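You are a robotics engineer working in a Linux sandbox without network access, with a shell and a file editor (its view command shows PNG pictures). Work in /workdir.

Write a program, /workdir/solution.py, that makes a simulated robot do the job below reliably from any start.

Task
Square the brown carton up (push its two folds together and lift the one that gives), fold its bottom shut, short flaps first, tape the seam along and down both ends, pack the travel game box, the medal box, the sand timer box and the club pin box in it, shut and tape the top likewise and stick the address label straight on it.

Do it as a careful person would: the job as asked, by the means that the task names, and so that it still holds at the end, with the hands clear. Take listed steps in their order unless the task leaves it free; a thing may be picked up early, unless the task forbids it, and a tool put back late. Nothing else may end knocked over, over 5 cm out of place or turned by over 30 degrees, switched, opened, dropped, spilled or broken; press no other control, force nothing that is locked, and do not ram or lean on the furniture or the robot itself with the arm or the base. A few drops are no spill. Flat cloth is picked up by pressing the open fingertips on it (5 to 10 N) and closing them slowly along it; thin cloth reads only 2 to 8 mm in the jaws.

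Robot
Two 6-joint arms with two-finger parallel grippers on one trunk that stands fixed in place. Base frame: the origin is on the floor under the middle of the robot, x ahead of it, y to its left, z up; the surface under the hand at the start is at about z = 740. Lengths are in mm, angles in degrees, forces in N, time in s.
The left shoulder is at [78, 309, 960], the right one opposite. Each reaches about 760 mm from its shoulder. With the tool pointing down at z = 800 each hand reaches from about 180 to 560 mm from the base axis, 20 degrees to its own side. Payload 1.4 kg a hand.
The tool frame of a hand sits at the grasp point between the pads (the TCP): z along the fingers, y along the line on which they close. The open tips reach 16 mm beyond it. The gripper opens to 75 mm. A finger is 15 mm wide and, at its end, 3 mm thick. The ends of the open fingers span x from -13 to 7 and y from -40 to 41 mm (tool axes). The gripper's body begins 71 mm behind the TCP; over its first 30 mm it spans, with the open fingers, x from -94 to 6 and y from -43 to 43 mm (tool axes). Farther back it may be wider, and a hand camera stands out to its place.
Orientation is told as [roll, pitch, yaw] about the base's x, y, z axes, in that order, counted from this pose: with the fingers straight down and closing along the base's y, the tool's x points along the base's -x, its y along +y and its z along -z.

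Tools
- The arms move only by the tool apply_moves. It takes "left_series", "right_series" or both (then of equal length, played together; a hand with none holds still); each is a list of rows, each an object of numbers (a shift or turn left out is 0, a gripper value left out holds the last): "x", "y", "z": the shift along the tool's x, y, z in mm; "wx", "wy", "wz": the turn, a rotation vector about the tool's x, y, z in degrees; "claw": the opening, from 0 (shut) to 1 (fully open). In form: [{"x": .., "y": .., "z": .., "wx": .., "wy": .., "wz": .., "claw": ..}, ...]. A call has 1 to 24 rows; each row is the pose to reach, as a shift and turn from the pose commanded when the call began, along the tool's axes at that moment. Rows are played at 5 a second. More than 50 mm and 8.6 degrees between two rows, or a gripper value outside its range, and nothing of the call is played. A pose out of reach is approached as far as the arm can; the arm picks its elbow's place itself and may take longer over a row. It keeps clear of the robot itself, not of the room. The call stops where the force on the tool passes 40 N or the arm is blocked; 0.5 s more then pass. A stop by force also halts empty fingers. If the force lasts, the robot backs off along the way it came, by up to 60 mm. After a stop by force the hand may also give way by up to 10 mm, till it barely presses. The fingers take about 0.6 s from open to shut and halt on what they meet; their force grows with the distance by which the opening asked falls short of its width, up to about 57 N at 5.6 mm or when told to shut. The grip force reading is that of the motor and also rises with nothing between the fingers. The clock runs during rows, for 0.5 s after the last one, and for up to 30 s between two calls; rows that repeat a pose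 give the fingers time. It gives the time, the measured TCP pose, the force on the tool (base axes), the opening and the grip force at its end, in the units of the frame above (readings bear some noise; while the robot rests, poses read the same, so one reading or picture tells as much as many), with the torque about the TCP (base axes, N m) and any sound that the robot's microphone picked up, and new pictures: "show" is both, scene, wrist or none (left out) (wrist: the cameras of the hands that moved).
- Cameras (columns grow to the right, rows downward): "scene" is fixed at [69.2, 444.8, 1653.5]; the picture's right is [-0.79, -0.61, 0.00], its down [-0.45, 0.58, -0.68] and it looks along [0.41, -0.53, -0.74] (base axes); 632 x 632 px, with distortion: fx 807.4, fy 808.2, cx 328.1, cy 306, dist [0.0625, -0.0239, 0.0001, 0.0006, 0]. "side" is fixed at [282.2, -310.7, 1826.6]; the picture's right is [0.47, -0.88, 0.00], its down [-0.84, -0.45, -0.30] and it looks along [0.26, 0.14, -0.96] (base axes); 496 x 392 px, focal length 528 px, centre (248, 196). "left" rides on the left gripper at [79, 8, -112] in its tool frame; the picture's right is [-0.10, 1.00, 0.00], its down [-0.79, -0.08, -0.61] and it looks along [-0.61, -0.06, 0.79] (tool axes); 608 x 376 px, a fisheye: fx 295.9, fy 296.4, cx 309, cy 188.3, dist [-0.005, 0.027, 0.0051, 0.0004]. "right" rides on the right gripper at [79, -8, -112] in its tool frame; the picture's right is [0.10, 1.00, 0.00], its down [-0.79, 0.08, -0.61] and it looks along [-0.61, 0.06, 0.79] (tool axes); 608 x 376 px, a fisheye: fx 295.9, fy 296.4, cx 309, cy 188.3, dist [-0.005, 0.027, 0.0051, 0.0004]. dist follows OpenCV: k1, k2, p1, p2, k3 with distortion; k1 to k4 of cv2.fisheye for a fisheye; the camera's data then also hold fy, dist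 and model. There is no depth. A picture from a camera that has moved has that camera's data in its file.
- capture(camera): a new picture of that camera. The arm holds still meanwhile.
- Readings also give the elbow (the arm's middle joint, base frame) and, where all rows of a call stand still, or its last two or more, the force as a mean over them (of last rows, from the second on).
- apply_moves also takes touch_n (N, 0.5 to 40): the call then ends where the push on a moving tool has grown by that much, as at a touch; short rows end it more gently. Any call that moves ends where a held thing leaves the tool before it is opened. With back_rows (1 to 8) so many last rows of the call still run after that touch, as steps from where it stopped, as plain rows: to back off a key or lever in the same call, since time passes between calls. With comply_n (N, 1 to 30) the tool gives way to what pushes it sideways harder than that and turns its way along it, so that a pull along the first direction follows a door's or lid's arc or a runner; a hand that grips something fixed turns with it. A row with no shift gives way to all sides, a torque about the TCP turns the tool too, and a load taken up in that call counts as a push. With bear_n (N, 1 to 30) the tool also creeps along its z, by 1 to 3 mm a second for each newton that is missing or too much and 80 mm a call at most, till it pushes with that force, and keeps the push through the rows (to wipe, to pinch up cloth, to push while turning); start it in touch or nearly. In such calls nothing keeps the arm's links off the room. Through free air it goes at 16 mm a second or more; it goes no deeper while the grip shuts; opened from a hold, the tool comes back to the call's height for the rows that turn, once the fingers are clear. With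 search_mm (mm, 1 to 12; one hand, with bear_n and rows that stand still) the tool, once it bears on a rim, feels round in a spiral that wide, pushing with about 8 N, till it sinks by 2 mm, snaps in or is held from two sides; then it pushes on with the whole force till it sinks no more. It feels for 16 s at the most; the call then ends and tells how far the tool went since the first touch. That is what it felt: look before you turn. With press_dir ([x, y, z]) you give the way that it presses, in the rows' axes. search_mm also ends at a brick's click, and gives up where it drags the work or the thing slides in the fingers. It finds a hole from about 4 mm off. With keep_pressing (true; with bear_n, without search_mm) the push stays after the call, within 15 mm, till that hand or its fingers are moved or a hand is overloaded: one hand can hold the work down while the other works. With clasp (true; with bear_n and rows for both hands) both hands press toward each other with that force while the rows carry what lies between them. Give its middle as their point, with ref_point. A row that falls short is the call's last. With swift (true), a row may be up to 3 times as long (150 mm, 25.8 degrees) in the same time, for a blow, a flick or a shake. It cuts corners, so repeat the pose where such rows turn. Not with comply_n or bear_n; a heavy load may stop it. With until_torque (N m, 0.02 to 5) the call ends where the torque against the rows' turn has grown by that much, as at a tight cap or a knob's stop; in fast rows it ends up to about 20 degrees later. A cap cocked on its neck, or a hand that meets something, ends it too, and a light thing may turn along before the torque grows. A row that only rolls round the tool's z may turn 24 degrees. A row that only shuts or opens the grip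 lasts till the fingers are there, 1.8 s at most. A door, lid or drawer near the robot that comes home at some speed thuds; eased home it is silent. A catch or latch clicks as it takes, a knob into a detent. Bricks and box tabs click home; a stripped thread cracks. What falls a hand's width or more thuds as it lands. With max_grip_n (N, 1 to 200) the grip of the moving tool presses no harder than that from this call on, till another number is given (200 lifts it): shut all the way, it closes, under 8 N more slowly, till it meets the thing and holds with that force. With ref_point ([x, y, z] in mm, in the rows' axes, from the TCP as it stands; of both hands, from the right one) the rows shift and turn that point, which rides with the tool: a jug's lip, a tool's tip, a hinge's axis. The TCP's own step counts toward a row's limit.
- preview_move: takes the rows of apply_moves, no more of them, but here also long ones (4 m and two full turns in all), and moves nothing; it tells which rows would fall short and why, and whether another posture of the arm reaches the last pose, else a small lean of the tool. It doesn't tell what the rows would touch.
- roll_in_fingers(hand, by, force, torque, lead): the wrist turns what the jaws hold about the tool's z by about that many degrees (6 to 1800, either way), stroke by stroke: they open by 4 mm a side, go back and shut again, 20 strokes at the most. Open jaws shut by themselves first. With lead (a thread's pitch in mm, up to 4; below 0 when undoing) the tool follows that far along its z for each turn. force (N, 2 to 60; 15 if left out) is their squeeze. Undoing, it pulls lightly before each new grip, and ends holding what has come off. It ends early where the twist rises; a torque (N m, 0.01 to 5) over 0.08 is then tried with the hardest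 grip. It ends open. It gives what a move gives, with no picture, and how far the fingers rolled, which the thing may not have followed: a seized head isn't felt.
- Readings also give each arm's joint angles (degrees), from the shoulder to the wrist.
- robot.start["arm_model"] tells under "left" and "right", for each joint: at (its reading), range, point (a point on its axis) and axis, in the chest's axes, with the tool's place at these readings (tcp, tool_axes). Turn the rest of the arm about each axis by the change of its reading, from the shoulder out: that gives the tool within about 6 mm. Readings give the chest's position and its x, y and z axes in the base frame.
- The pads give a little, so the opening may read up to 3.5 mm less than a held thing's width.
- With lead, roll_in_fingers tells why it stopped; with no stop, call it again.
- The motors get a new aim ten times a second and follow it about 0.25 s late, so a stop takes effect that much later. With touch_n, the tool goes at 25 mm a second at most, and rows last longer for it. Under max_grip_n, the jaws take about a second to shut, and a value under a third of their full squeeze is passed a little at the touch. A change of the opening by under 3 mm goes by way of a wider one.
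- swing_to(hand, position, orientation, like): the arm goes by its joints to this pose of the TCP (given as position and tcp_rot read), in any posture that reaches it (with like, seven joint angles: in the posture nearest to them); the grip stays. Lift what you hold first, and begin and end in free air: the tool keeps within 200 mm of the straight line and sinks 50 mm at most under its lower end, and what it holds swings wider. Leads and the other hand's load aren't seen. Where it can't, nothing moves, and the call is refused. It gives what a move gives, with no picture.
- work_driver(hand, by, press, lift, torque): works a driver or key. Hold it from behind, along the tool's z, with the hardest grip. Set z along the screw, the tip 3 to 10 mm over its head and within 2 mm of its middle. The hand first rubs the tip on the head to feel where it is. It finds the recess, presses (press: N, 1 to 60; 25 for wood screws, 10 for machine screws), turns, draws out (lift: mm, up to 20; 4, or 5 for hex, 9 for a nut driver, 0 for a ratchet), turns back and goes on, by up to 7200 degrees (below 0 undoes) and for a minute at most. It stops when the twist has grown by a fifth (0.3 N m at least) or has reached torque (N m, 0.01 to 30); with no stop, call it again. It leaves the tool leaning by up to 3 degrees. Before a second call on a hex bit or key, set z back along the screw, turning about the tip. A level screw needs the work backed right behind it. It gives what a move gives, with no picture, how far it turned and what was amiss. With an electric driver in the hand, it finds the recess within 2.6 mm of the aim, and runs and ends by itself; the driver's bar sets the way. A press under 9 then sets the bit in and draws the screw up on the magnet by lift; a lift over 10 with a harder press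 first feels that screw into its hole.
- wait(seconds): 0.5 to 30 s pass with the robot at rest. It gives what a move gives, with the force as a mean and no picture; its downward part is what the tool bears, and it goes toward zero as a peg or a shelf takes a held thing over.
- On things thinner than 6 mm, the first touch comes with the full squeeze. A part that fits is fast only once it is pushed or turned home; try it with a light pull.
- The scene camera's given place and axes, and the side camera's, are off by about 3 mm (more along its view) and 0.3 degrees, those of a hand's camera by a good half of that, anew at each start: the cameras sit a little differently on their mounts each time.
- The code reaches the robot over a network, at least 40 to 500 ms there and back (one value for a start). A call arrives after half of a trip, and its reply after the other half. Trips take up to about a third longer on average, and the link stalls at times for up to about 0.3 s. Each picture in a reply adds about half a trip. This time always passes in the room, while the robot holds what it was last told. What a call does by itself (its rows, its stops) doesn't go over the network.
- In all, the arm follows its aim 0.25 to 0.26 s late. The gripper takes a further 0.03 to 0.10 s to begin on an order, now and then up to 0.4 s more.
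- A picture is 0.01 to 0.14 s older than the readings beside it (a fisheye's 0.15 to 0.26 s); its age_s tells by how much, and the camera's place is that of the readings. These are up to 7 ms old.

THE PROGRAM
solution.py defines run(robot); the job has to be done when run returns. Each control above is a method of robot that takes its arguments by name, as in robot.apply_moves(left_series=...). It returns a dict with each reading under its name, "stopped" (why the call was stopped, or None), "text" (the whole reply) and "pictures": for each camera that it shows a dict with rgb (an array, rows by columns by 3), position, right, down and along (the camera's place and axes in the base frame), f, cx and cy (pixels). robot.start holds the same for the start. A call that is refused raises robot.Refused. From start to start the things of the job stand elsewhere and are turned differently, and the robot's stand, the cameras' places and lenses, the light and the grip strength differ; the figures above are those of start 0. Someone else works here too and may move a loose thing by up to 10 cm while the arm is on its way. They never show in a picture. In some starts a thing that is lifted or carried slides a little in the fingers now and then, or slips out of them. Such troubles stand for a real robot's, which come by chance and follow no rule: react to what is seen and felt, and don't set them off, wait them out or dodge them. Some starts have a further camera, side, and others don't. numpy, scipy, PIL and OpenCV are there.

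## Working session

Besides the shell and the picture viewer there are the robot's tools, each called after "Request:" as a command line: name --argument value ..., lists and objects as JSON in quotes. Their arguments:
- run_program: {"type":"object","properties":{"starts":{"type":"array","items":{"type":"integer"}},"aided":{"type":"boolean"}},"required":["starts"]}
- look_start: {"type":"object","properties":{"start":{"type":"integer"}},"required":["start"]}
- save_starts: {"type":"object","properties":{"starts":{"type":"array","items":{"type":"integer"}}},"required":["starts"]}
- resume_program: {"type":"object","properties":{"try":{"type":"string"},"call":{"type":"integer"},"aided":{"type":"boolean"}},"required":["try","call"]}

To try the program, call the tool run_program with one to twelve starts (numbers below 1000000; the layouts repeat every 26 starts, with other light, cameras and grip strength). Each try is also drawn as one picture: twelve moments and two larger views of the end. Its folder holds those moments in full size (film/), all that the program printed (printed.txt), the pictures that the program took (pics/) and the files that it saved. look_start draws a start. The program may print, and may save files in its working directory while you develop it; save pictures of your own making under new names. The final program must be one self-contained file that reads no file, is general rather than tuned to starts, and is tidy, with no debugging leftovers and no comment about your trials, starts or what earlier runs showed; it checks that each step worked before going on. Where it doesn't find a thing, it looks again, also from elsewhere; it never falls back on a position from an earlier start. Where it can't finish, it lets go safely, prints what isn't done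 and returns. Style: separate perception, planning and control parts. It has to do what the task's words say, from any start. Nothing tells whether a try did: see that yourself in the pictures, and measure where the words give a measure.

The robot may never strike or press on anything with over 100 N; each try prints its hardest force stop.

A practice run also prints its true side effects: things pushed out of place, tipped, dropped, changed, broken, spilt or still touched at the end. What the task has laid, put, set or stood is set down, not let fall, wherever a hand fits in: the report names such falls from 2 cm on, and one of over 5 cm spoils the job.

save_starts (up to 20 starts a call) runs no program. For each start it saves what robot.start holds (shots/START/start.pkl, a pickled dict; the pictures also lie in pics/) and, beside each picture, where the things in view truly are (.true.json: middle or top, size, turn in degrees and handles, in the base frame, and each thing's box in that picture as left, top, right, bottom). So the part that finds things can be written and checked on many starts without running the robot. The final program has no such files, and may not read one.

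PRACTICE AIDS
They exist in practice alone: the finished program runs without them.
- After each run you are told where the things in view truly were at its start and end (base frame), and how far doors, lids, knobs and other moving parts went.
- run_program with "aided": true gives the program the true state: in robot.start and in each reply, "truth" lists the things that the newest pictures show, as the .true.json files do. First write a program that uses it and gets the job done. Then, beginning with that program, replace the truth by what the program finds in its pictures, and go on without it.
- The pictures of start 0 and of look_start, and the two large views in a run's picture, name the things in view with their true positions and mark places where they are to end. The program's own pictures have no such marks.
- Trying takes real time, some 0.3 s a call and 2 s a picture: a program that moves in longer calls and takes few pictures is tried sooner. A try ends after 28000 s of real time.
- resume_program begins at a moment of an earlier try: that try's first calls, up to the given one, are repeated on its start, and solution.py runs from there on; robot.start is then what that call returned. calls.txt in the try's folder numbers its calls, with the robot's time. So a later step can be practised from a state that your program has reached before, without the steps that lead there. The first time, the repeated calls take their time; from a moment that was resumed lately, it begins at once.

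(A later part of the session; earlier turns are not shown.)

```bash
cd /workdir && cat p/c_*.py | sed -n 1,330p
```

```text
# =============================================================================
# PERCEPTION: pictures
# =============================================================================
# Colours by u = log(red / green), v = log(blue / green) and the brightest channel.
COLOURS = {
    "green": lambda u, v, bright: (u < -0.22) & (v < 0.1) & (bright > 25),
    "blue": lambda u, v, bright: (v > 0.18) & (u < 0) & (bright > 25),
    "red": lambda u, v, bright: (u > 0.55) & (u > 0.35 - 0.75 * v) & (bright > 35),
    "yellow": lambda u, v, bright: (v < -0.68) & (u < 0.08 - 0.23 * v) & (bright > 50),
    "orange": lambda u, v, bright: (v < -0.66) & (u > 0.08 - 0.23 * v) & (u < 0.35 - 0.75 * v) & (bright > 60),
    "brown": lambda u, v, bright: (v < -0.17) & (v > -1.0) & (u > 0.03) & (u < 0.65) & (bright > 25),
    "white": lambda u, v, bright: (np.abs(u) < 0.16) & (np.abs(v) < 0.2) & (bright > 130),
    "black": lambda u, v, bright: (np.abs(u) < 0.3) & (np.abs(v) < 0.4) & (bright < 85),
}
ITEM_COLOURS = {"travel game box": "green", "medal box": "blue", "sand timer box": "yellow", "club pin box": "red"}
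DIRECTIONS = 8


class Calibration:
    """The errors of the cameras and the arms as far as they are known, and how firmly they are known.

    Each camera is off its mount by a shift and a turn. Each joint is off its reading by an angle that varies slowly
    with that reading.
    """

    PARTS = {"left": slice(0, 24), "right": slice(24, 48), "scene": slice(48, 54), "side": slice(54, 60)}
    MIDDLE, JOINT_SPREAD = vec(0, 0, 100, 40, 90, 0), vec(1, 1, 1, 2, 2, 3)
    HAND_SPREAD = vec(1.5, 1.5, 3, 0.17, 0.17, 0.17, *JOINT_SPREAD, *[0.55] * 12)
    FIXED_SPREAD = vec(3, 3, 5, 0.3, 0.3, 0.3)

    def __init__(self):
        self.firmness = np.diag(np.concatenate([self.HAND_SPREAD] * 2 + [self.FIXED_SPREAD] * 2) ** -2)
        self.errors = np.zeros(len(self.firmness))
        self.accepted = self.errors.copy(), self.firmness

    def of(self, camera):
        return self.errors[self.PARTS[camera]]

    def basis(self, q):
        return np.hstack([np.eye(6), np.diag(sin(q - self.MIDDLE)), np.diag(1 - cos(q - self.MIDDLE))])

    def joints(self, hand, q):
        """How far the joints of an arm are off these readings."""
        return self.basis(q) @ self.of(hand)[6:]

    def accept(self):
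        self.accepted = self.errors.copy(), self.firmness

    def revert(self):
        self.errors, self.firmness = self.accepted[0].copy(), self.accepted[1]

    def touched(self, hand, q, point, height):
        """Learn from a point of the tool that is known to be at this height."""
        posture, slope = Posture(hand, q + self.joints(hand, q)), 0 * self.errors
        slope[self.PARTS[hand]][6:] = np.radians(posture.levers(point)[:, 2]) @ self.basis(q)
        self.firmness = self.firmness + 2 * np.outer(slope, slope)
        self.errors += np.linalg.solve(self.firmness, 2 * slope * (height - apply(posture.tool, point)[2]))
        self.accept()


class View:
    """One picture, with its camera and the robot's state when it was taken."""

    def __init__(self, camera, picture, joints, shapes, calibration):
        self.camera, self.joints, self.shapes, self.calibration = camera, joints, shapes, calibration
        self.rgb = np.asarray(picture["rgb"])
        self.size = vec(self.rgb.shape[1], self.rgb.shape[0])
        self.focal, self.centre = vec(picture["f"], picture.get("fy", picture["f"])), vec(picture["cx"], picture["cy"])
        self.dist = np.asarray(picture.get("dist", np.zeros(5)), float)
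        self.fisheye = picture.get("model") == "fisheye"
        self.mount = pose(picture["position"], axes(picture["along"], x=picture["right"]))
        if camera in HANDS:
            self.mount = inv(Posture(camera, joints[camera]).tool) @ self.mount
        self.own_error = np.zeros(6)
        self.log = cv2.GaussianBlur(np.log(self.rgb.astype(np.float32) + 20), (0, 0), 1.0)
        self.masks, self.edge_maps = {}, None
        self.update()

    def posture(self, hand, offsets=0.0):
        return Posture(hand, self.joints[hand] + self.calibration.joints(hand, self.joints[hand]) + offsets)

    def camera_pose(self, offsets=0.0):
        error = self.calibration.of(self.camera)[:6] + self.own_error
        T = self.mount @ pose(error[:3], rotation(error[3:]))
        return self.posture(self.camera, offsets).tool @ T if self.camera in HANDS else T

    def reset(self, own_error=np.zeros(6)):
        self.own_error = own_error
        self.update(remask=False)

    def update(self, remask=True):
        """Follow a change of the calibration."""
        self.T = self.camera_pose()
        self.eye = self.T[:3, 3]
        if remask:
            self.blind = self.robot_mask()

    def project(self, points, T=None):
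        """The pixels of points; far outside the picture for what lies behind the camera."""
        T = self.T if T is None else T
        x, y, z = np.moveaxis((points - T[..., None, :3, 3]) @ T[..., :3, :3], -1, 0)
        k = self.dist
        if self.fisheye:
            r = np.hypot(x, y) + 1e-9
            angle = np.arctan2(r, z)
            a2 = np.minimum(angle * angle, 2.0)
            scale = angle * (1 + a2 * (k[0] + a2 * (k[1] + a2 * (k[2] + a2 * k[3])))) / r
            u, v = x * scale, y * scale
        else:
            x, y = x / np.maximum(z, 1.0), y / np.maximum(z, 1.0)
            r2 = np.minimum(x * x + y * y, 1.0)
            scale = 1 + r2 * (k[0] + r2 * (k[1] + r2 * k[4]))
            u = x * scale + 2 * k[2] * x * y + k[3] * (r2 + 2 * x * x)
            v = y * scale + 2 * k[3] * x * y + k[2] * (r2 + 2 * y * y)
        return np.stack([u, v], -1) * self.focal + self.centre - 0.5

    def pixels_per_mm(self, points):
        return self.focal[0] / norm(points - self.eye)

    def robot_mask(self):
        """Where the robot hides the room, and the picture's rim."""
        mask = np.zeros(self.rgb.shape[:2], np.uint8)
        for hand in HANDS:
            posture, (opening, held) = self.posture(hand), self.shapes[hand]
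            for finger in finger_points(opening):
                pixels = self.project(apply(posture.tool, finger[:, :3]))
                if np.all(np.abs(pixels - self.centre) < 1.2 * self.size):
                    cv2.fillConvexPoly(mask, cv2.convexHull(pixels.astype(np.int32)), 1)
            balls = np.vstack([placed(posture.tool, np.vstack([palm_balls(hand, opening), held])), posture.balls()])
            balls = balls[(balls[:, :3] - self.eye) @ self.T[:3, 2] > balls[:, 3]]
            radii = (balls[:, 3] + (2 if hand == self.camera else 10)) * self.pixels_per_mm(balls[:, :3])
            for pixel, radius in zip(self.project(balls[:, :3]), radii):
                cv2.circle(mask, (int(pixel[0]), int(pixel[1])), int(1.1 * radius), 1, -1)
        if self.fisheye:
            mask[cv2.erode(np.uint8(self.rgb.max(2) < 12), np.ones((7, 7), np.uint8)) > 0] = 1
        mask[[0, -1]] = mask[:, [0, -1]] = 1
        return cv2.dilate(mask, np.ones((11, 11), np.uint8)) > 0

    def lookup(self, pixels):
        """Rows and columns of pixels, and which of them show the room."""
        index = np.clip(pixels + 0.5, 0, self.size - 1).astype(np.int32)
        rows, columns = index[..., 1], index[..., 0]
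        return rows, columns, ~self.blind[rows, columns]

    def coloured(self, colour):
        if colour not in self.masks:
            smooth = cv2.GaussianBlur(self.rgb, (0, 0), 1.0).astype(np.float32)
            red, green, blue = np.moveaxis(np.log(smooth + 5), -1, 0)
            mask = np.uint8(COLOURS[colour](red - green, blue - green, smooth.max(2)))
            self.masks[colour] = cv2.morphologyEx(mask, cv2.MORPH_CLOSE, np.ones((7, 7), np.uint8)) > 0
        return self.masks[colour]

    def edge_distances(self):
        """For each direction, how far each pixel is from an edge that runs that way."""
        if self.edge_maps is None:
            dx, dy = (cv2.Sobel(self.log, cv2.CV_32F, a, b) * 125 for a, b in ((1, 0), (0, 1)))
            edges = cv2.Canny(dx.astype(np.int16), dy.astype(np.int16), 18, 32, L2gradient=True) > 0
            across = np.degrees(np.arctan2(2 * (dx * dy).sum(2), (dx * dx - dy * dy).sum(2))) / 2
            self.edge_maps = np.stack([
                np.uint8(np.minimum(250, cv2.distanceTransform(
                    np.uint8(~edges | (np.abs(wrap(across - 180 * k / DIRECTIONS, 180)) > 22)), cv2.DIST_L2, 3) * 4))
                for k in range(DIRECTIONS)])
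        return self.edge_maps

    def normals(self, points, directions):
        """In the picture, the unit normals of edges through these points."""
        run = unit(self.project(points + directions) - self.project(points))
        return np.stack([run[:, 1], -run[:, 0]], -1)

    def edge_score(self, pixels, normals, slack):
        """How well edges expected at these pixels (a set or a stack of sets) are borne out, within slack pixels."""
        rows, columns, seen = self.lookup(pixels)
        kind = np.round(np.arctan2(normals[:, 1], normals[:, 0]) / math.pi * DIRECTIONS).astype(int) % DIRECTIONS
        miss = self.edge_distances()[kind, rows, columns] / (4 * slack)
        return (seen * (np.maximum(0, 1 - miss * miss) - 0.25)).sum(-1)

    def colour_score(self, pixels, colour):
        rows, columns, seen = self.lookup(pixels)
        return (seen * (self.coloured(colour)[rows, columns] - 0.5)).sum(-1)

    def nearest_edges(self, pixels, normals, radius):
        """How far along its normal the best edge lies from each pixel; NaN where there is none."""
        steps = np.arange(-radius - 1.5, radius + 1.6, 0.5)
        line = pixels[:, None] + normals[:, None] * steps[:, None]
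        sideways = normals[:, None, ::-1] * [1, -1]
        profile = sum(cv2.remap(self.log, np.float32(line + aside * sideways), None, cv2.INTER_LINEAR,
                                borderMode=cv2.BORDER_REPLICATE) for aside in (-1.5, 0, 1.5)) / 3
        strength = norm(profile[:, 4:] - profile[:, :-4])
        before, here, after = strength[:, :-2], strength[:, 1:-1], strength[:, 2:]
        steps = steps[3:-3]
        peaks = (here >= before) & (here > after) & (here > 0.055) & self.lookup(line[:, 3:-3])[2]
        merit = peaks * np.minimum(here, 0.2) * np.exp(-(steps / radius) ** 2)
        best = np.arange(len(pixels)), merit.argmax(1)
        fraction = (before - after)[best] / np.minimum((before - 2 * here + after)[best], -1e-6)
        return np.where(merit[best] > 0, steps[best[1]] + 0.25 * fraction, np.nan)


# =============================================================================
# PERCEPTION: matching shapes to pictures
# =============================================================================
def box_outline(box, eye, step):
    """Points and directions, in a box's frame, along the edges that show from the eye."""
    eye, half = apply(inv(box.T), eye), box.half
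    points, directions = [np.zeros((0, 3))], [np.zeros((0, 3))]
    if box.round:
        radial = level(np.arange(0, 360, math.degrees(step / half[0])))
        for end in (-1, 1):
            shown = radial[(radial @ eye > half[0]) | (end * eye[2] > half[2])]
            if end * eye[2] > 0 or half[2] > 4:
                points.append(shown * half[0] + end * half[2] * Z)
                directions.append(np.cross(Z, shown))
        return np.vstack(points), np.vstack(directions)
    for k, sign_i, sign_j in itertools.product(range(3), (-1, 1), (-1, 1)):
        i, j, count = (k + 1) % 3, (k + 2) % 3, int(2 * half[k] / step)
        faces = int(sign_i * eye[i] > half[i]) + int(sign_j * eye[j] > half[j])
        if count > 1 and (faces == 1 or (faces == 2 and min(half[i], half[j]) > 4)):
            line = np.tile(half, (count, 1))
            line[:, k] *= (2 * np.arange(count) + 1) / count - 1
            line[:, [i, j]] *= sign_i, sign_j
            points.append(line)
            directions.append(np.tile(np.eye(3)[k], (count, 1)))
    return np.vstack(points), np.vstack(directions)


def hidden(boxes, eye, points):
    """Which points some box hides from the eye."""
    frames = np.array([box.T for box in boxes])
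    halves = np.array([box.half * ([0.8, 0.8, 1] if box.round else 1) - 0.15 for box in boxes])[:, None]
    start = (eye - frames[:, None, :3, 3]) @ frames[:, :3, :3]
    way = (points - eye) @ frames[:, :3, :3] + 1e-9
    a, b = (-halves - start) / way, (halves - start) / way
    enter, leave = np.minimum(a, b).max(2), np.maximum(a, b).min(2)
    return np.any((enter < leave) & (enter < 0.999) & (leave > 0), 0)


Outline = namedtuple("Outline", "points directions parts")


def outline(thing, view, screens=(), pitch=7.0):
    """The visible edges of a thing, sampled about every pitch pixels. Screens are boxes that may hide them."""
    boxes = thing.boxes()
    edges = [box_outline(box, view.eye, np.clip(pitch / view.pixels_per_mm(box.T[:3, 3]), 3, 2 * pitch)) for box in boxes]
    points = np.vstack([apply(box.T, p) for box, (p, _) in zip(boxes, edges)])
    directions = np.vstack([d @ box.T[:3, :3].T for box, (_, d) in zip(boxes, edges)])
    parts = np.concatenate([np.full(len(p), i) for i, (p, _) in enumerate(edges)])
    shown = ~hidden([*boxes, *screens], view.eye, points)
    for i, box in enumerate(boxes):
        if not box.round:
            shown &= (parts == i) | np.any(np.abs(apply(inv(box.T), points)) > box.half + 0.3, 1)
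    return Outline(points[shown], directions[shown], parts[shown])


def paint(thing):
    """Points on a thing, by the colour that they should have."""
    def patch(half, z=0.0, count=5):
        x, y = grid(*[np.linspace(-h, h, count) for h in half])
        return np.column_stack([x, y, z + 0 * x])

    if isinstance(thing, Item):
        spots = {ITEM_COLOURS[thing.name]: patch(thing.size[:2] / 2 - 4, thing.size[2] / 2 - 2)}
    elif isinstance(thing, Gun):
        ring = Gun.ROLL + 24 * Z + 46 * level(np.arange(0, 360, 20))
        spots = {"orange": ring, "red": np.vstack([Gun.HANDLE + patch((55, 4), 12), Gun.ROLL + patch((18, 18), 25, 3)])}
    elif isinstance(thing, Label):
        beside = [[x, y, -1] for x in range(0, 90, 15) for y in (-46, 46)] + [[70, y, -1] for y in range(-30, 31, 12)]
        spots = {"white": patch(Label.HALF[:2] - 4), "black": np.array(beside, float)}
    else:
        spots = {"brown": np.vstack([apply(box.T, patch(0.7 * box.half[:2], count=2)) for box in thing.parts()])}
    return {colour: apply(thing.T, points) for colour, points in spots.items()}


def scores(thing, views, shifts, slack, screens=()):
    """How well the views bear the thing out at each of these shifts, within slack mm."""
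    total = np.zeros(len(shifts))
    spots = paint(thing)
    for view in views:
        points, directions, _ = outline(thing, view, screens, pitch=10.0)
        total += view.edge_score(view.project(points + shifts[:, None]), view.normals(points, directions),
                                 1.5 + slack * view.pixels_per_mm(points))
        total += sum(view.colour_score(view.project(p + shifts[:, None]), colour) for colour, p in spots.items())
    return total


def sweep(thing, views, reach, step, turns, screens=()):
    """The thing where it matches best, shifted by up to reach and turned by one of the turns; and its score."""
    x, y = grid(*[np.arange(-reach, reach + 0.1, step)] * 2)
    shifts = np.column_stack([x, y, 0 * x])[np.hypot(x, y) <= reach + step / 2]
    options = [thing.nudged({"rz": turn}) for turn in turns]
    table = np.array([scores(option, views, shifts, step, screens) for option in options])
    i, j = np.unravel_index(table.argmax(), table.shape)
    return options[i].changed(T=shifted(options[i].T, shifts[j])), table[i, j]


def best_of(options, views, slack, screens=()):
    return max(options, key=lambda option: scores(option, views, np.zeros((1, 3)), slack, screens)[0])


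def edge_equations(thing, keys, view, radius, screens):
    """Misses of a thing's edges in a view, and their slopes for the thing's keys and the camera's errors."""
    points, directions, parts = outline(thing, view, screens)
    seen = view.lookup(view.project(points))[2]
    points, directions, parts = points[seen], directions[seen], parts[seen]
    if not len(points):
        return np.zeros(0), np.zeros((0, len(keys))), np.zeros((0, len(view.calibration.of(view.camera))))
    pixels, normals = view.project(points), view.normals(points, directions)
    pull = np.column_stack([((view.project(points + 0.1 * e) - pixels) * normals).sum(1) * 10 for e in np.eye(3)])
    back = np.array([inv(box.T) for box in thing.boxes()])
    by_thing = np.zeros((len(points), len(keys)))
    for column, key in enumerate(keys):
        motion = (np.array([box.T for box in thing.nudged({key: 0.1}).boxes()]) @ back)[parts]
        moved = np.einsum("nij,nj->ni", motion[:, :3, :3], points) + motion[:, :3, 3]
        by_thing[:, column] = ((moved - points) * pull).sum(1) * 10
    by_camera = [pull @ view.T[:3, :3], np.radians(np.cross(points - view.eye, pull) @ view.T[:3, :3])]
    if view.camera in HANDS:
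        anchors, lines = view.posture(view.camera).joint_lines()
        by_joint = np.radians((np.cross(points[:, None] - anchors, pull[:, None]) * lines).sum(2))
        by_camera.append(by_joint @ view.calibration.basis(view.joints[view.camera]))
    return view.nearest_edges(pixels, normals, radius), by_thing, -np.hstack(by_camera)


def refine(things, spreads, views, radii, screens=(), calibrate=False):
    """Least squares on the edges of things in all views.

    spreads tells for each thing what may change, and by about how much. With calibrate, the calibration is fitted
    along with them; it is then still to be accepted.
    """
    things, calibration = list(things), views[0].calibration
    own = ((0.8, 0.12), (0.4, 0.04)) if calibrate else ((2.0, 0.25), (0.7, 0.06))
    priors = [vec(*spread.values()) for spread in spreads] + [np.repeat(own[view.camera not in HANDS], 3) for view in views]
    ends = np.cumsum([0] + [len(prior) for prior in priors])
```

```bash
cd /workdir && cat p/c_*.py | sed -n 330,660p; grep -n "^class Thing" -A62 p/b_*.py | cut -d- -f2-; ls *.py | tr '\n' ' '
```

```text
    ends = np.cumsum([0] + [len(prior) for prior in priors])
    block, shared = [slice(a, b) for a, b in zip(ends, ends[1:])], slice(ends[-1], None)
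    firmness = block_diag(np.diag(np.concatenate(priors) ** -2), calibration.accepted[1] * (1 if calibrate else 1e8))
    origin = calibration.accepted[0] if calibrate else calibration.errors
    state = np.concatenate([np.zeros(ends[len(things)]), *[view.own_error for view in views], calibration.errors - origin])
    for radius in radii:
        misses, slopes = [], []
        for (i, thing), (k, view) in itertools.product(enumerate(things), enumerate(views)):
            others = [box for other in things if other is not thing for box in other.boxes()]
            miss, by_thing, by_camera = edge_equations(thing, list(spreads[i]), view, radius, [*screens, *others])
            slope = np.zeros((len(miss), len(state)), np.float32)
            slope[:, block[i]], slope[:, block[k - len(views)]] = by_thing, by_camera[:, :6]
            slope[:, shared][:, Calibration.PARTS[view.camera]] = by_camera
            misses.append(miss[np.isfinite(miss)])
            slopes.append(slope[np.isfinite(miss)])
        miss, slope, step = np.concatenate(misses), np.vstack(slopes).astype(float), 0 * state
        for scale in np.maximum(1.0, radius / vec(1, 2, 3, 4)):
            weighted = slope.T * (0.15 / (1 + ((miss - slope @ step) / scale) ** 2) ** 2)
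            normal = weighted @ slope + firmness
            step = np.linalg.solve(normal, weighted @ miss - firmness @ state)
        state = state + step
        things = [thing.nudged(dict(zip(spread, step[block[i]]))) for i, (thing, spread) in enumerate(zip(things, spreads))]
        if calibrate:
            calibration.errors = origin + state[shared]
            calibration.firmness = np.linalg.inv(np.linalg.inv(normal)[shared, shared])
        for k, view in enumerate(views):
            view.own_error = state[block[k - len(views)]]
            view.update(remask=False)
    return things


def support(thing, views, screens=(), parts=None):
    """The share of a thing's visible outline (or of some of its parts') that lies on edges, and how much is visible."""
    found = visible = 0
    for view in views:
        points, directions, owners = outline(thing, view, screens)
        seen = view.lookup(view.project(points))[2] & (True if parts is None else np.isin(owners, parts))
        if seen.any():
            miss = view.nearest_edges(view.project(points[seen]), view.normals(points[seen], directions[seen]), 4)
            found += np.sum(np.abs(miss) < 1.2 + 0.8 * view.pixels_per_mm(points[seen]))
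            visible += seen.sum()
    return found / max(visible, 1), visible


def align(hand, things, views):
    """A first guess at an arm's joint errors: those that put the things' outlines on the edges in its views."""
    views = [view for view in views if view.camera == hand]
    outlines = [[np.vstack(field) for field in zip(*(outline(thing, view, pitch=12.0)[:2] for thing in things))]
                for view in views]
    random = np.random.default_rng(0)
    mean, covariance = np.zeros(6), np.diag((1.5 * Calibration.JOINT_SPREAD) ** 2)
    for slack, count in ((16, 2000), (12, 600), (9, 400), (7, 300), (5, 300), (4, 300)):
        errors = random.multivariate_normal(mean, covariance, count)
        total = sum(view.edge_score(view.project(points, view.camera_pose(errors)), view.normals(points, directions), slack)
                    for view, (points, directions) in zip(views, outlines))
        elite = errors[np.argsort(-total)[:25]]
        mean, covariance = elite.mean(0), 1.3 * np.cov(elite.T)
    views[0].calibration.of(hand)[6:12] += mean


# =============================================================================
# PERCEPTION: finding things
# =============================================================================
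FINE = (7, 5, 4, 3, 3)


def map_points(height):
    x, y = np.meshgrid(MAP_X, MAP_Y, indexing="ij")
    return np.stack([x, y, np.full(x.shape, height)], -1)


def colour_map(views, colour, height, screens=()):
    """Over the table at this height: the share of the views that show the colour; NaN where none sees."""
    hits = looks = 0
    points = map_points(height)
    for view in views:
        rows, columns, seen = view.lookup(view.project(points))
        if screens:
            seen[seen] = ~hidden([box._replace(half=box.half + 5, round=False) for box in screens], view.eye, points[seen])
        hits, looks = hits + (seen & view.coloured(colour)[rows, columns]), looks + seen
    return np.where(looks > 0, hits / np.maximum(looks, 1), np.nan)


def peaks(chart, size, count):
    """The middles of the strongest blobs of about this size in a map."""
    smooth = cv2.GaussianBlur(np.float32(np.nan_to_num(chart)), (0, 0), size / 3 / CELL)
    top = (smooth == cv2.dilate(smooth, np.ones((9, 9), np.uint8))) & (smooth > max(0.08, 0.4 * smooth.max()))
    return [(MAP_X[i], MAP_Y[j]) for i, j in np.argwhere(top)[np.argsort(-smooth[top])[:count]]]


def tint(thing, views, screens=()):
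    """The share of the visible spots on a thing that have its colours."""
    hits = looks = 0
    for view, (colour, points) in itertools.product(views, paint(thing).items()):
        rows, columns, seen = view.lookup(view.project(points))
        if screens:
            seen &= ~hidden(screens, view.eye, points)
        hits, looks = hits + (seen & view.coloured(colour)[rows, columns]).sum(), looks + seen.sum()
    return hits / max(looks, 1)


def evidence(thing, views, screens, least):
    """How much speaks for a thing (0 if too little does), and the share of its outline that is borne out."""
    share, visible = support(thing, views, screens)
    coloured = tint(thing, views, screens) > (0.1 if share > 0.8 else 0.33)          # a gloss can wash a colour out
    return visible * (share - 0.35) * (share > least and visible > 15 and coloured), share


def confirmed(guesses, views, reach, turns, screens=()):
    """The best match near the guesses, refined; None if the views do not bear it out."""
    matches = sorted((sweep(guess, views, reach, 4, turns, screens) for guess in guesses), key=lambda match: -match[1])
    best, most, rivals = None, 0, 1
    for match, _ in matches:
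        thing, = refine([match], [match.spread()], views, FINE, screens)
        merit, share = evidence(thing, views, screens, 0.5)
        best, most = (thing, merit) if merit > most else (best, most)
        if best and (share > 0.9 or not rivals):
            break
        rivals -= bool(best)
    return best


def find_flat_carton(views):
    """The flat carton, anywhere on the table, with its longer top wall on the right."""
    middle = Carton(460, -240, -60)
    carton, _ = sweep(middle, views, 260, 13, range(-75, 76, 6))
    return confirmed([carton], views, 16, range(-6, 7, 2))


def find_gun(views, screens=(), floors=()):
    top = TABLE + 2 * Gun.HEIGHT - 5
    hub, roll = (np.nan_to_num(colour_map(views, colour, top)) for colour in ("red", "orange"))
    chart = cv2.GaussianBlur(hub, (0, 0), 4) * cv2.GaussianBlur(roll, (0, 0), 8) * 8
    guesses = []
    for x, y in peaks(chart, 30, 2) + peaks(np.maximum(hub, roll) ** 2, 90, 1 if floors else 0):
        for down in Gun.DOWNS if floors else Gun.DOWNS[:1]:
            guesses.append(best_of([Gun.fallen(down, x, y, yaw) for yaw in range(0, 360, 4)], views, 8, screens))
    return confirmed(guesses, views, 20 if floors else 12, (-6, -3, 0, 3, 6), screens=screens)


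def find_label(views, screens=()):
    height = TABLE + Label.HEIGHT
    white, black = (np.nan_to_num(colour_map(views, colour, height)) for colour in ("white", "black"))
    wood = np.nan_to_num(colour_map(views, "brown", height))
    chart = 40 * np.prod([cv2.GaussianBlur(m, (0, 0), size) for m, size in ((white, 4), (black, 10), (wood, 22))], 0)
    guesses = [sweep(Label(on_table(x, y, height, 0)), views, 40, 8, range(-60, 61, 8), screens)[0]
               for x, y in peaks(chart, 30, 3)]
    return confirmed(guesses, views, 8, (-4, -2, 0, 2, 4), screens)


def find_item(name, views, screens=(), floors=()):
    a, b, c = Item.SIZES[name]
    guesses = []
    for size, floor in itertools.product({(a, b, c), (a, c, b), (b, c, a)} if floors else [(a, b, c)], floors or [TABLE]):
        for x, y in peaks(colour_map(views, ITEM_COLOURS[name], floor + size[2] - 10, screens), size[1], 2):
            item = Item(name, on_table(x, y, floor + size[2] / 2, 0), size)
            item, _ = sweep(item, views, 30, 6, range(0, 180, 10), screens)
            guesses += [item, item.nudged({"rz": 90})]
    return confirmed(guesses, views, 4, (-4, 0, 4), screens=screens)


def find(name, views, screens=(), floors=()):
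    """The gun, the label or an item, anywhere on the table; None if it is not to be seen.

    For a thing that may have fallen, and so may lie any way up, floors gives the heights of what it may lie on.
    """
    if name == LABEL:
        return find_label(views, screens)
    return find_gun(views, screens, floors) if name == GUN else find_item(name, views, screens, floors)


def shows_label(label, views):
    """The share of the label that is in view and white, in the view that shows the most."""
    x, y = grid(range(-16, 37, 13), (-18, 0, 18))
    rows_columns_seen = [view.lookup(view.project(apply(label.T, np.column_stack([x, y, 0 * x])))) for view in views]
    return max(np.mean(seen & view.coloured("white")[rows, columns]) for view, (rows, columns, seen) in zip(views, rows_columns_seen))


def tape_share(carton, views, alongs, downs):
    """How much of what shows of the tape's way has a deeper colour than the board farther out; half if nothing shows."""
    def depth(view, across):
        rows, columns, seen = view.lookup(view.project(lid_point(carton, along, side * across) - np.outer(down, Z)))
        return np.where(seen, view.log[rows, columns, 0] - view.log[rows, columns, 2], np.nan)

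    along, down, side = grid(alongs, downs, (-1, 1))
    gain = np.fmax.reduce([depth(view, 12) - depth(view, 50) for view in views])
    #D log("   tape gain", np.round(100 * gain))
    return (np.sum(gain > 0.28) + 0.5) / (np.sum(np.isfinite(gain)) + 1)


def rescan(carton, loose, views, screens):
    """The carton with each of its loose angles, in turn, at another of its values if the views clearly show that."""
    for key, values in loose.items():
        if key == "skew":
            options = [carton] + [carton.skewed(angle) for angle in values]
            merits = vec(*[scores(option, views, np.zeros((1, 3)), 3, screens)[0] for option in options])
        else:
            options = [carton] + [carton.bent({key: angle}) for angle in values]
            share, visible = np.array([support(option, views, screens) for option in options]).T
            merits = visible * (share - 0.7)
        carton = options[merits.argmax()] if merits.max() > merits[0] + 5 else carton
    return carton


def candidates(guesses, views, screens, loose):
    """Groups of rough matches, each with the trust that it deserves: as expected, at another skew, moved, moved far."""
    def near(guess):
        return sweep(guess, views, 16, 4, range(-8, 9, 4), screens)[0]

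    yield 1.3, [near(guess) for guess in guesses]
    if "skew" in loose:
        matches = [sweep(guesses[0].skewed(skew), views, 132, 11, (-6, 0, 6), screens) for skew in loose["skew"]]
        yield 1.15, [near(match) for match, _ in sorted(matches, key=lambda match: -match[1])[:3]]
    yield 1.0, [near(sweep(guess, views, 135, 9, range(-42, 43, 6), screens)[0]) for guess in guesses]
    if isinstance(guesses[0], Carton):
        yield 0.9, [near(sweep(guesses[0], views, 330, 14, range(-88, 89, 8), screens)[0])]


def locate(guesses, views, screens=(), loose=None):
    """A thing close to one of the guesses or, if it has been moved, some way from there; None if it is not.

    loose gives the values that its angles may have, as far as they are not known.
    """
    loose, best, most = loose or {}, None, 0
    for trust, matches in candidates(guesses, views, screens, loose):
        for match in matches:
            for view in views:
                view.reset()
            thing, = refine([match], [match.spread(loose)], views, (10, 8) * bool(match.angles) + FINE, screens)
            other = rescan(thing, loose, views, screens)
            if other is not thing:
                thing, = refine([other], [other.spread(loose)], views, FINE, screens)
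            merit, share = evidence(thing, views, screens, thing.LEAST_SUPPORT)
            #D log(f"   locate {trust} {thing.centre} {thing.yaw:.1f} support {share:.2f}/{merit:.0f} tint {tint(thing, views, screens):.2f}", {k if k == "skew" else k[0]: round(thing.angles[k]) for k in thing.spread(loose) if k not in RIGID})
            if trust * merit > most:
                best, most, errors = thing, trust * merit, [view.own_error for view in views]
                sure = share > thing.LEAST_SUPPORT + 0.17
        if best and (sure or trust <= 1):
            break
    if best:
        for view, error in zip(views, errors):
            view.reset(error)
    return best


def learn_from(things, spreads, views, screens=()):
    """Fit the calibration along with things that were found, and keep it if the views then agree well."""
    calibration = views[0].calibration
    fitted = refine(things, spreads, views, (4, 4, 3, 3), screens, calibrate=True)
    if support(fitted[0], views, screens)[0] > 0.6:
        calibration.accept()
        return fitted
    calibration.revert()
    return things


def locate_close(thing, views, screens):
    """A thing as a hand's camera has it from close by, at any height. That takes out what is left of the arm's errors."""
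    def fitted(shift):
        for view in views:
            view.reset()
        match, = refine([thing.changed(T=shifted(thing.T, shift))], [{**thing.spread(), "z": 8.0}], views, FINE, screens)
        share, visible = support(match, views, screens)
        return (share - 0.002 * abs(match.centre[2] - thing.centre[2])) * (visible > 25), match

    shifts = [0 * Z, *np.outer((-20, -10, 10, 20), unit(thing.centre - views[0].eye)), *np.outer((-12, -6, 6, 12), Z)]
    share, match = max(map(fitted, shifts), key=lambda pair: pair[0])
    #D log(f"   close {share:.2f}", match.centre - thing.centre)
    return match if share > 0.72 and abs(match.centre[2] - thing.centre[2]) < 20 else thing


def locate_held(thing, tool, views):
    """A thing between the fingers: where it is meant to be, unless it has clearly slid along them or turned."""
    def fitted(guess, spread):
        for view in views:
            view.reset()
        match, = refine([guess], [dict.fromkeys(RIGID, spread)], views, FINE)
        return match, support(match, views)[0]

    kept, share = fitted(thing, 1.5)
    #D log(f"   held as meant: {share:.2f}")
    if share > 0.8:
        return kept
    x, z = grid(*[range(-24, 25, 4)] * 2)
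    shifts = np.column_stack([x, 0 * x, z]) @ tool[:3, :3].T
    turns = np.arange(-32, 33, 4)
    options = [thing.changed(T=tool @ pose(R=rotation(turn * Y)) @ inv(tool) @ thing.T) for turn in turns]
    table = np.array([scores(option, views, shifts, 3) for option in options]) - 0.15 * np.add.outer(np.abs(turns), norm(shifts))
    table[np.outer(np.abs(turns), norm(shifts)) > 50] = -np.inf        # both at once are hard to tell from neither
    if isinstance(thing, Gun) and share > 0.55:                        # its roll's depth under the camera hardly shows
        table[turns != 0] = table[:, z != 0] = -np.inf
    i, j = np.unravel_index(table.argmax(), table.shape)
    slid, better = fitted(options[i].changed(T=shifted(options[i].T, shifts[j])), 2.0)
    #D log(f"   held: turn {turns[i]} shift {x[j]},{z[j]} support {better:.2f}")
    return slid if better > max(0.68, share + 0.15) else kept if share > 0.6 else thing


def find_table(views, screens):
    """The table's front edge, where its top is bare, and what stands at its back."""
    share = colour_map(views, "brown", TABLE, screens)
    bare = cv2.morphologyEx(np.uint8(~(share < 0.6)), cv2.MORPH_OPEN, np.ones((3, 3), np.uint8)) > 0
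    ahead = (MAP_Y > -550) & (MAP_Y < 250)
    edge = MAP_X[np.argmax((share[:, ahead] > 0.5).sum(1) > 1.5 * (share[:, ahead] < 0.5).sum(1) + 10)]
    over_table = bare[(MAP_X > edge + 20) & (MAP_X < edge + 200)].mean(0) > 0.7
    covered = cv2.blur(np.float32((share < 0.7) & over_table), (5, 5)) > 0.5
    standing = cv2.morphologyEx(np.uint8(covered), cv2.MORPH_OPEN, np.ones((7, 15), np.uint8)) * (MAP_X > edge + 200)[:, None]
    walls = []
    for first in range(0, len(MAP_Y), 10):
        rows = standing[:, first:first + 10].any(1)
        if rows.any():
            walls.append(Box(pose([MAP_X[rows.argmax()] + 150, MAP_Y[first] + 22.5, TABLE]), vec(155, 30, 260)))
    return Table(edge, bare, walls)


def calibrate(views):
    """Fit the arms' and cameras' errors to views of the flat carton from many sides; give the carton."""
    views[0].calibration.revert()
    fixed = [view for view in views if view.camera not in HANDS]
    carton = find_flat_carton(fixed) or find_flat_carton(views)
    if carton is None:
        return None
    for hand in HANDS:
        align(hand, [carton], views)
    for radii in ((12, 9, 7), (7, 5, 4, 3)):
        for view in views:
            view.update()
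        carton, = refine([carton], [carton.spread()], views, radii, calibrate=True)
    agreed = all(support(carton, [view for view in views if view.camera == hand])[0] > 0.6 for hand in HANDS)
    return carton if agreed else None


8:class Thing:
    """A pose, and the angles of whatever bends."""

    WEIGHT, MASS_CENTRE = 0.6, np.zeros(3)
    LEAST_SUPPORT = 0.5                                         # the share of its outline that a match must show
    rest = np.eye(4)                                            # how it is turned from lying as it should
    failed_grasps = ()                                          # hands and their poses with which it was not carried

    def __init__(self, T, angles=None):
        self.T, self.angles = T, angles or {}

    def changed(self, **fields):
        twin = object.__new__(type(self))
        twin.__dict__.update(self.__dict__, **fields)
        return twin

    def bent(self, angles):
        return self.changed(angles={**self.angles, **angles})

    def nudged(self, steps):
        """The thing after small steps along or about its level axes (RIGID) and of its angles."""
        motion = [steps.get(key, 0.0) for key in RIGID]
        thing = self.bent({key: self.angles[key] + step for key, step in steps.items() if key not in RIGID})
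        thing.T = self.T @ inv(self.rest) @ pose(motion[:3], rotation(motion[3:])) @ self.rest
        return thing

    @property
    def centre(self):
        return self.T[:3, 3]

    @property
    def yaw(self):
        return heading(self.T[:3, 0])

    def spread(self, loose=()):
        """What may differ from a good guess, and by how much."""
        return {"x": 15.0, "y": 15.0, "rz": 8.0, **dict.fromkeys(loose, 5.0)}

    def parts(self):
        """Its boxes in its own frame."""
        raise NotImplementedError

    def boxes(self):
        return [box._replace(T=self.T @ box.T) for box in self.parts()]

    def obstacles(self):
        return self.boxes()

    @property
    def rise(self):
        """The height of its middle over its lowest point."""
        def depth(T, half, is_round):
            slopes = np.abs(T[2, :3])
            return (half[0] * norm(slopes[:2]) + half[2] * slopes[2] if is_round else half @ slopes) - T[2, 3]

        return self.centre[2] + max(depth(*box) for box in self.boxes())


# The carton's inner length and width, its board, and the length of its flaps.
LENGTH, WIDTH, BOARD, FLAP = 220.0, 150.0, 3.5, 75.0
WALLS = ("near", "right", "far", "left")
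SHORT, LONG = ("left", "right"), ("far", "near")
HALF_WALL = {"near": 50.5, "far": 50.5, "left": 47.0, "right": 47.0}
ba.py c.py dry.py e1.py ed.py ed1.py ed2.py ed3.py ed4.py fit0.py fit1.py kin0.py mont.py pu.py solution.py solution_068.py sub.py t1.py t10.py t11.py t12.py t13.py t14.py t15.py t16.py t2.py t21.py t3.py t4.py t5.py t6.py t7.py t8.py t9.py t_201.py t_a.py t_b.py t_blk.py t_blk2.py t_c1.py t_cal.py t_cal2.py t_cal3.py t_cal4.py t_cal5.py t_cl.py t_cz.py t_cz2.py t_end.py t_f.py t_far.py t_far2.py t_fl0.py t_fl1.py t_fl2.py t_fl3.py t_g.py t_h.py t_h2.py t_lab.py t_lay.py t_lay2.py t_map.py t_p1.py t_p2.py t_p3.py t_pk.py t_plan.py t_s.py t_s2.py t_s3.py t_s4.py t_sq.py t_sq2.py t_st.py t_v.py t_w.py util.py v.py 
```

```bash
cd /workdir && grep -n "    def approach" -A48 p/x_*.py | cut -d- -f2-; grep -n "    def observe" -A42 p/x_*.py | cut -d- -f2-; grep -n "locate_held" -B6 -A12 p/x_*.py p/y_*.py | cut -d- -f3- | head -60; cat p/z_*.py; grep -n "    def look" -A22 p/m_*.py | cut -d- -f2-; grep -n "def settle" -A24 p/m_*.py | cut -d- -f2-
```

```text
162:    def approach(self, name, aims, openings, loose=None, cameras=None):
        """Take hands to their aims near a thing, and make sure that it is still there."""
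        self.place_hands(aims, openings)
        if self.observe(name, loose, ("scene", *(cameras or aims))) > 25:
            raise Trouble(f"the {name} has moved")

    def seen_by(self, hand, name):
        """The pose of a thing as a hand close to it has it. The gun's height does not show from there."""
        thing = self.things[name]
        return thing.T if name == GUN else locate_close(thing, self.arms.look(hand), self.screens(name)).T

    def pick(self, name, hand, grasp, width, seize=None):
        arms, seize = self.arms, grasp if seize is None else seize
        turned_by = angle_between(grasp, seize)
        opening = min(FULL_OPENING, width + 26 + turned_by / 2)
        self.approach(name, {hand: Aim(shifted(self.things[name].T @ seize, 50 * Z))}, {hand: opening})
        self.homes.setdefault(name, self.things[name])
        aim = Aim(self.seen_by(hand, name) @ seize)
        arms.settle({hand: aim.off(36 * Z)})
        if arms.servo({hand: aim}, step=12, rest=1)[hand][2] < -3.5:
            #D log("   pick first miss", arms.miss(hand))
            arms.move({hand: aim}, rest=1)
        #D log("   pick miss", arms.miss(hand))
        if arms.miss(hand)[2] < -7:
            raise Trouble(f"the fingers do not get round the {name}")
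        arms.grip(hand, 0, 200 if name == GUN else 30)
        #D log("   width", arms.opening(hand), width)
        if not -6 < arms.opening(hand) - width < 4 + turned_by / 2:
            arms.grip(hand, opening)
            raise Trouble(f"the {name} is not between the fingers")
        self.hold(hand, Held(name, grasp, width))
        arms.move({hand: aim.off(50 * Z)}, step=15)

    def hold(self, hand, held):
        thing, into_tool = self.things[held.name], inv(held.grasp)
        self.held[hand] = held
        self.arms.load[hand] = Load(placed(into_tool, body(thing)), thing.WEIGHT, apply(into_tool, thing.MASS_CENTRE))

    def check_held(self, hand):
        if self.arms.opening(hand) < self.held[hand].width - 8:
            name, grasp, _ = self.held.pop(hand)
            thing, way = self.things[name], (self.arms.tool(hand) @ inv(grasp))[:3, 3] - self.things[name].centre
            self.things[name], self.arms.load[hand] = thing.changed(T=shifted(thing.T, way * [1, 1, 0])), Load()
            self.lost.add(name)
            raise Trouble(f"the {name} has slipped out")

    def check_grasp(self, hand):
        """See how the held thing sits in the fingers now."""
        self.check_held(hand)
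88:    def observe(self, name, loose=None, cameras=("scene", *HANDS)):
        """Find a thing anew, and tell how far it is from where it was expected."""
        known, views, screens = self.things[name], self.arms.look(*cameras), self.screens(name)
        found = locate([known, *self.doubts.get(name, [])], views, screens, loose)
        #D log("   truth", truth_of(name))
        if found is None:
            self.lost.add(name)
            raise Trouble(f"the {name} is not where it was")
        self.lost.discard(name)
        if not any(self.arms.aim[hand].force.any() for hand in HANDS):
            found, = learn_from([found], [found.spread(loose or ())], views, screens)
            #D log(f"   learnt {found.centre} {found.yaw:.1f} {support(found, views, screens)[0]:.2f}", [round(found.angles[k]) for k in loose or ()])
        self.things[name], self.doubts[name] = found, []
        return distance(found.T, known.T) + 2 * abs(wrap(found.yaw - known.yaw))

    def search(self, name, loose=None):
        """Look for a thing from several sides: for the carton near where it was, for others all over the table."""
        floors = [TABLE, TABLE + 2 * BOARD, *[item.centre[2] + item.rise for item in self.packed.values()]]
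        cameras, views = ("scene", "side", *HANDS), []
        for aside, span in ((30, 360), (-5, 420), (60, 420)):
            for hand in HANDS:
                with contextlib.suppress(Trouble):
                    self.watch(self.things[name].centre, [hand], aside, span)
            with contextlib.suppress(Trouble):
                if name == CARTON:
                    return self.observe(name, loose, cameras)
                views += self.arms.look(*cameras)
                found = find(name, views, self.screens(name), floors)
                #D log("   search", found and (found.centre, found.yaw, found.rest[2, :3], getattr(found, "size", "")), truth_of(name))
                if found:
                    self.things[name] = found
                    return self.lost.discard(name)
        raise Trouble(f"the {name} is not to be seen")

    def back_off(self):
        """Stop pressing, and draw each hand back the way that leaves it the most room."""
        arms = self.arms
        arms.let_up()
        for hand in HANDS:
            if hand not in self.held and 2 < arms.opening(hand) < 40:
                with contextlib.suppress(Stopped):
                    arms.grip(hand, 44)
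            T = arms.tool(hand)

    def check_grasp(self, hand):
        """See how the held thing sits in the fingers now."""
        self.check_held(hand)
        arms, held = self.arms, self.held[hand]
        thing = self.things[held.name].changed(T=arms.tool(hand) @ inv(held.grasp))
p/x_job.py:213:        thing = locate_held(thing, arms.tool(hand), arms.look(hand, bare=True))
        #D log("   truth", truth_of(held.name), "seen", thing and (thing.centre, inv(held.grasp) @ inv(thing.T) @ arms.tool(hand) @ vec(0, 0, 0, 1), rotation_vector(inv(held.grasp) @ inv(thing.T) @ arms.tool(hand))))
        self.hold(hand, held._replace(grasp=inv(thing.T) @ arms.tool(hand)))

    def put(self, hand, path, spare=20.0, into=None):
        """Take the held thing down a path of poses, let it go, and go back the same way. The path may lead into a thing."""
        arms, name = self.arms, self.held[hand].name
        above = {hand: Aim(path[0] @ self.held[hand].grasp)}
        if into:
            path = inv(self.things[into].T) @ path
            self.approach(into, above, {hand: None}, cameras=HANDS)
            path = self.things[into].T @ path
        else:


# ---- DEV ----
import sys, builtins, pickle, glob, os, time, traceback
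np.set_printoptions(precision=1, suppress=True, linewidth=200)
_LOG = open("log.txt", "a")
def log(*a): builtins.print(f"[{Spy.n}]", *a, file=_LOG, flush=True)
class Spy:
    troubles = 0; wall = {}; began = time.time(); n = 0; truth = {}; fresh = []; now = 0
    def __init__(self, robot): self.robot, self.start, self.Refused = robot, robot.start, robot.Refused
    def __getattr__(self, name):
        def call(**k):
            t0 = time.time(); r = getattr(self.robot, name)(**k); w = Spy.wall.setdefault(name, [0, 0]); w[0] += 1; w[1] = round(w[1] + time.time() - t0, 1); Spy.n += 1; Spy.now = r.get("time", Spy.now)
            for t in r.get("truth") or []: Spy.truth[t["name"]] = t; Spy.fresh.append(t["name"])
            extra = [l for l in r["text"].split("\n") if l and not l.startswith(("stops so", "time", "left_", "right_", "chest", "left joints", "right joints", "taken"))]
            if extra and name != "capture": log("TEXT", extra)
            return r
        return call
_look = Arms.look
def truth_of(name):
    T = Spy.truth; f = lambda t: f"{t['centre']} {t.get('yaw')}"
    if name == "carton":
        walls = [T[k]["centre"] for k in ("brown carton", "brown carton back wall") if k in T]
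        now = {"".join(w[0] if w != "back" else "k" for w in k.split()[2:]): round(t["now"]) for k, t in T.items() if "now" in t and "carton" in k}
        return f"{np.mean(walls, 0) if len(walls) == 2 else walls} {T.get('brown carton', {}).get('yaw')} " + " ".join(f"{k}{v}" for k, v in sorted(now.items()))
    return [f(t) for k, t in T.items() if k == name]
def _spy_look(self, *cameras, **k):
    Spy.truth = {}
    n = Spy.n; views = _look(self, *cameras, **k)
    with open("views.pkl", "ab") as f:
        for i, v in enumerate(views):
            pickle.dump(dict(n=n + i + 1, first=n + 1, camera=v.camera, joints=v.joints, shapes=v.shapes, errors=(self.calibration.errors.copy(), self.calibration.firmness.astype(np.float32)), truth=dict(Spy.truth)), f)
    return views
Arms.look = _spy_look
_travel = Arms.travel
def _spy_travel(self, hand, *a, **k):
    _travel(self, hand, *a, **k)
    if VERBOSE > 1 or norm(self.miss(hand)) > 7: log("travel", hand, "miss", self.miss(hand), f"{angle_between(self.aim[hand].T, self.tool(hand)):.1f}")
Arms.travel = _spy_travel
def _pack(o):
    if isinstance(o, (Thing, Calibration, Labelling)): return ("@obj", type(o).__name__, _pack(o.__dict__))
    if isinstance(o, tuple) and hasattr(o, "_fields"): return ("@nt", type(o).__name__, _pack(list(o)))
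    if isinstance(o, dict): return {k: _pack(v) for k, v in o.items() if k != "pictures"}
    if isinstance(o, (list, tuple)): return type(o)(_pack(v) for v in o)
    return o
def _unpack(o):
    if isinstance(o, tuple) and o and isinstance(o[0], str) and o[0] == "@obj":
        t = object.__new__(globals()[o[1]]); t.__dict__.update(_unpack(o[2])); return t
    if isinstance(o, tuple) and o and isinstance(o[0], str) and o[0] == "@nt": return globals()[o[1]](*_unpack(o[2]))
    if isinstance(o, dict): return {k: _unpack(v) for k, v in o.items()}
    if isinstance(o, (list, tuple)): return type(o)(_unpack(v) for v in o)
    return o
def run(robot):
    spy = Spy(robot); job = Job(spy); first = 0; saved = {}
    if robot.start["time"] > 1:
        key = (round(robot.start["time"], 1), *np.round(robot.start["left_joint angles"]))
        best = None
        for f in sorted(glob.glob("/workdir/runs/*/steps.pkl"))[::-1]:
            try: saved = pickle.load(open(f, "rb"))
            except Exception: continue
            for n, v in saved.items():
                r = v[2].get("reading", {}) if len(v) == 3 else {}
                if "time" in r:
                    d = abs(r["time"] - robot.start["time"]) * 0.02 + sum(np.abs(np.subtract(r[h + "_joint angles"], robot.start[h + "_joint angles"])).max() for h in HANDS)
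                    if best is None or d < best[0]: best = d, f, n, saved
            if best and best[0] < 0.01: break
        d, f, n, saved = best; log("resumed", f, n, round(d, 2))
        saved = {k: v for k, v in saved.items() if k <= n}
        first, state, arms = _unpack(saved[n]); Spy.n = n; Spy.now = robot.start["time"]
        job.__dict__.update(state); job.arms.__dict__.update(arms); job.arms.calibration = job.calibration
    for i, (name, step) in list(enumerate(job.steps()))[first:first + STEPS if STEPS else STOP]:
        t0 = time.process_time(); log("==", i, name, f"t={Spy.now:.0f}")
        try: job.attempt(step) if hasattr(job, "attempt") else step()
        except Exception:
            log("FAILED", " > ".join(f"{f.name}:{f.lineno}" for f in traceback.extract_tb(sys.exc_info()[2])[1:]), repr(sys.exc_info()[1])); builtins.print("FAILED", name); return
        saved[Spy.n] = _pack((i + 1, {k: v for k, v in job.__dict__.items() if k != "arms"}, {k: v for k, v in job.arms.__dict__.items() if k not in ("robot", "calibration")}))
        pickle.dump(saved, open("steps.pkl", "wb")); log(f"   done, cpu {time.process_time() - t0:.0f} wall {time.time() - Spy.began:.0f}", Spy.wall)
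    builtins.print("all done", Spy.n, Spy.now)
215:    def look(self, *cameras, bare=False):
        """New views from those of the cameras that are there, once the hands are at rest."""
        for _ in range(3):
            views = self.views({camera: self.robot.capture(camera=camera)["pictures"][camera]
                                for camera in cameras if camera in self.mounts}, bare)
            if all(distance(view.mount, self.mounts[view.camera]) < 3.5 for view in views):
                break
            self.wait(2)
        return views

    def views(self, pictures, bare=False):
        """Pictures with the latest readings; unless bare, what the hands hold is masked."""
        joints = {hand: self.readings(hand) for hand in HANDS}
        shapes = {hand: (self.opening(hand), NOTHING if bare else self.load[hand].balls) for hand in HANDS}
        return [View(camera, picture, joints, shapes, self.calibration) for camera, picture in pictures.items()]


174:    def settle(self, goals, step=20.0, within=1.5, **options):
        """Move in free air until the hands are truly at their aims."""
        for _ in range(4):
            if max(norm(miss) for miss in self.servo(goals, step, **options).values()) < within:
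                return
            goals = {hand: self.aim[hand] for hand in goals}

    def travel(self, hand, aim, boxes, opening=None):
        """Take a hand to an aim by any free way. The fingers go to the opening at the start."""
        if opening is not None and self.load[hand].weight:
            raise Trouble(f"the {hand} hand is not empty")
        self.anchor(hand)
        goal = joint_angles(hand, aim.T)
        if joint_margin(goal) < 0:
            raise Trouble(f"a place is out of the {hand} arm's reach")
        shape = self.shape(hand) if opening is None else np.vstack([self.shape(hand), hand_balls(hand, opening)])
        corners = route(hand, self.joints(hand), goal, shape, boxes, self.balls(OTHER[hand]))
        path = []
        for a, b in zip(corners, corners[1:]):
            T = Posture(hand, np.linspace(a, b, 21)).tool
            count = math.ceil(20 * max((distance(T[:-1], T[1:]) / 44).max(), (angle_between(T[:-1], T[1:]) / 7.6).max(), 0.05))
            path += [Aim(T, point=aim.point) for T in Posture(hand, np.linspace(a, b, count + 1)[1:]).tool]
        self.bias[hand] = np.zeros(3)
        self.play({hand: path + path[-1:]}, None if opening is None else {hand: opening})
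        if hand in self.adrift:
```

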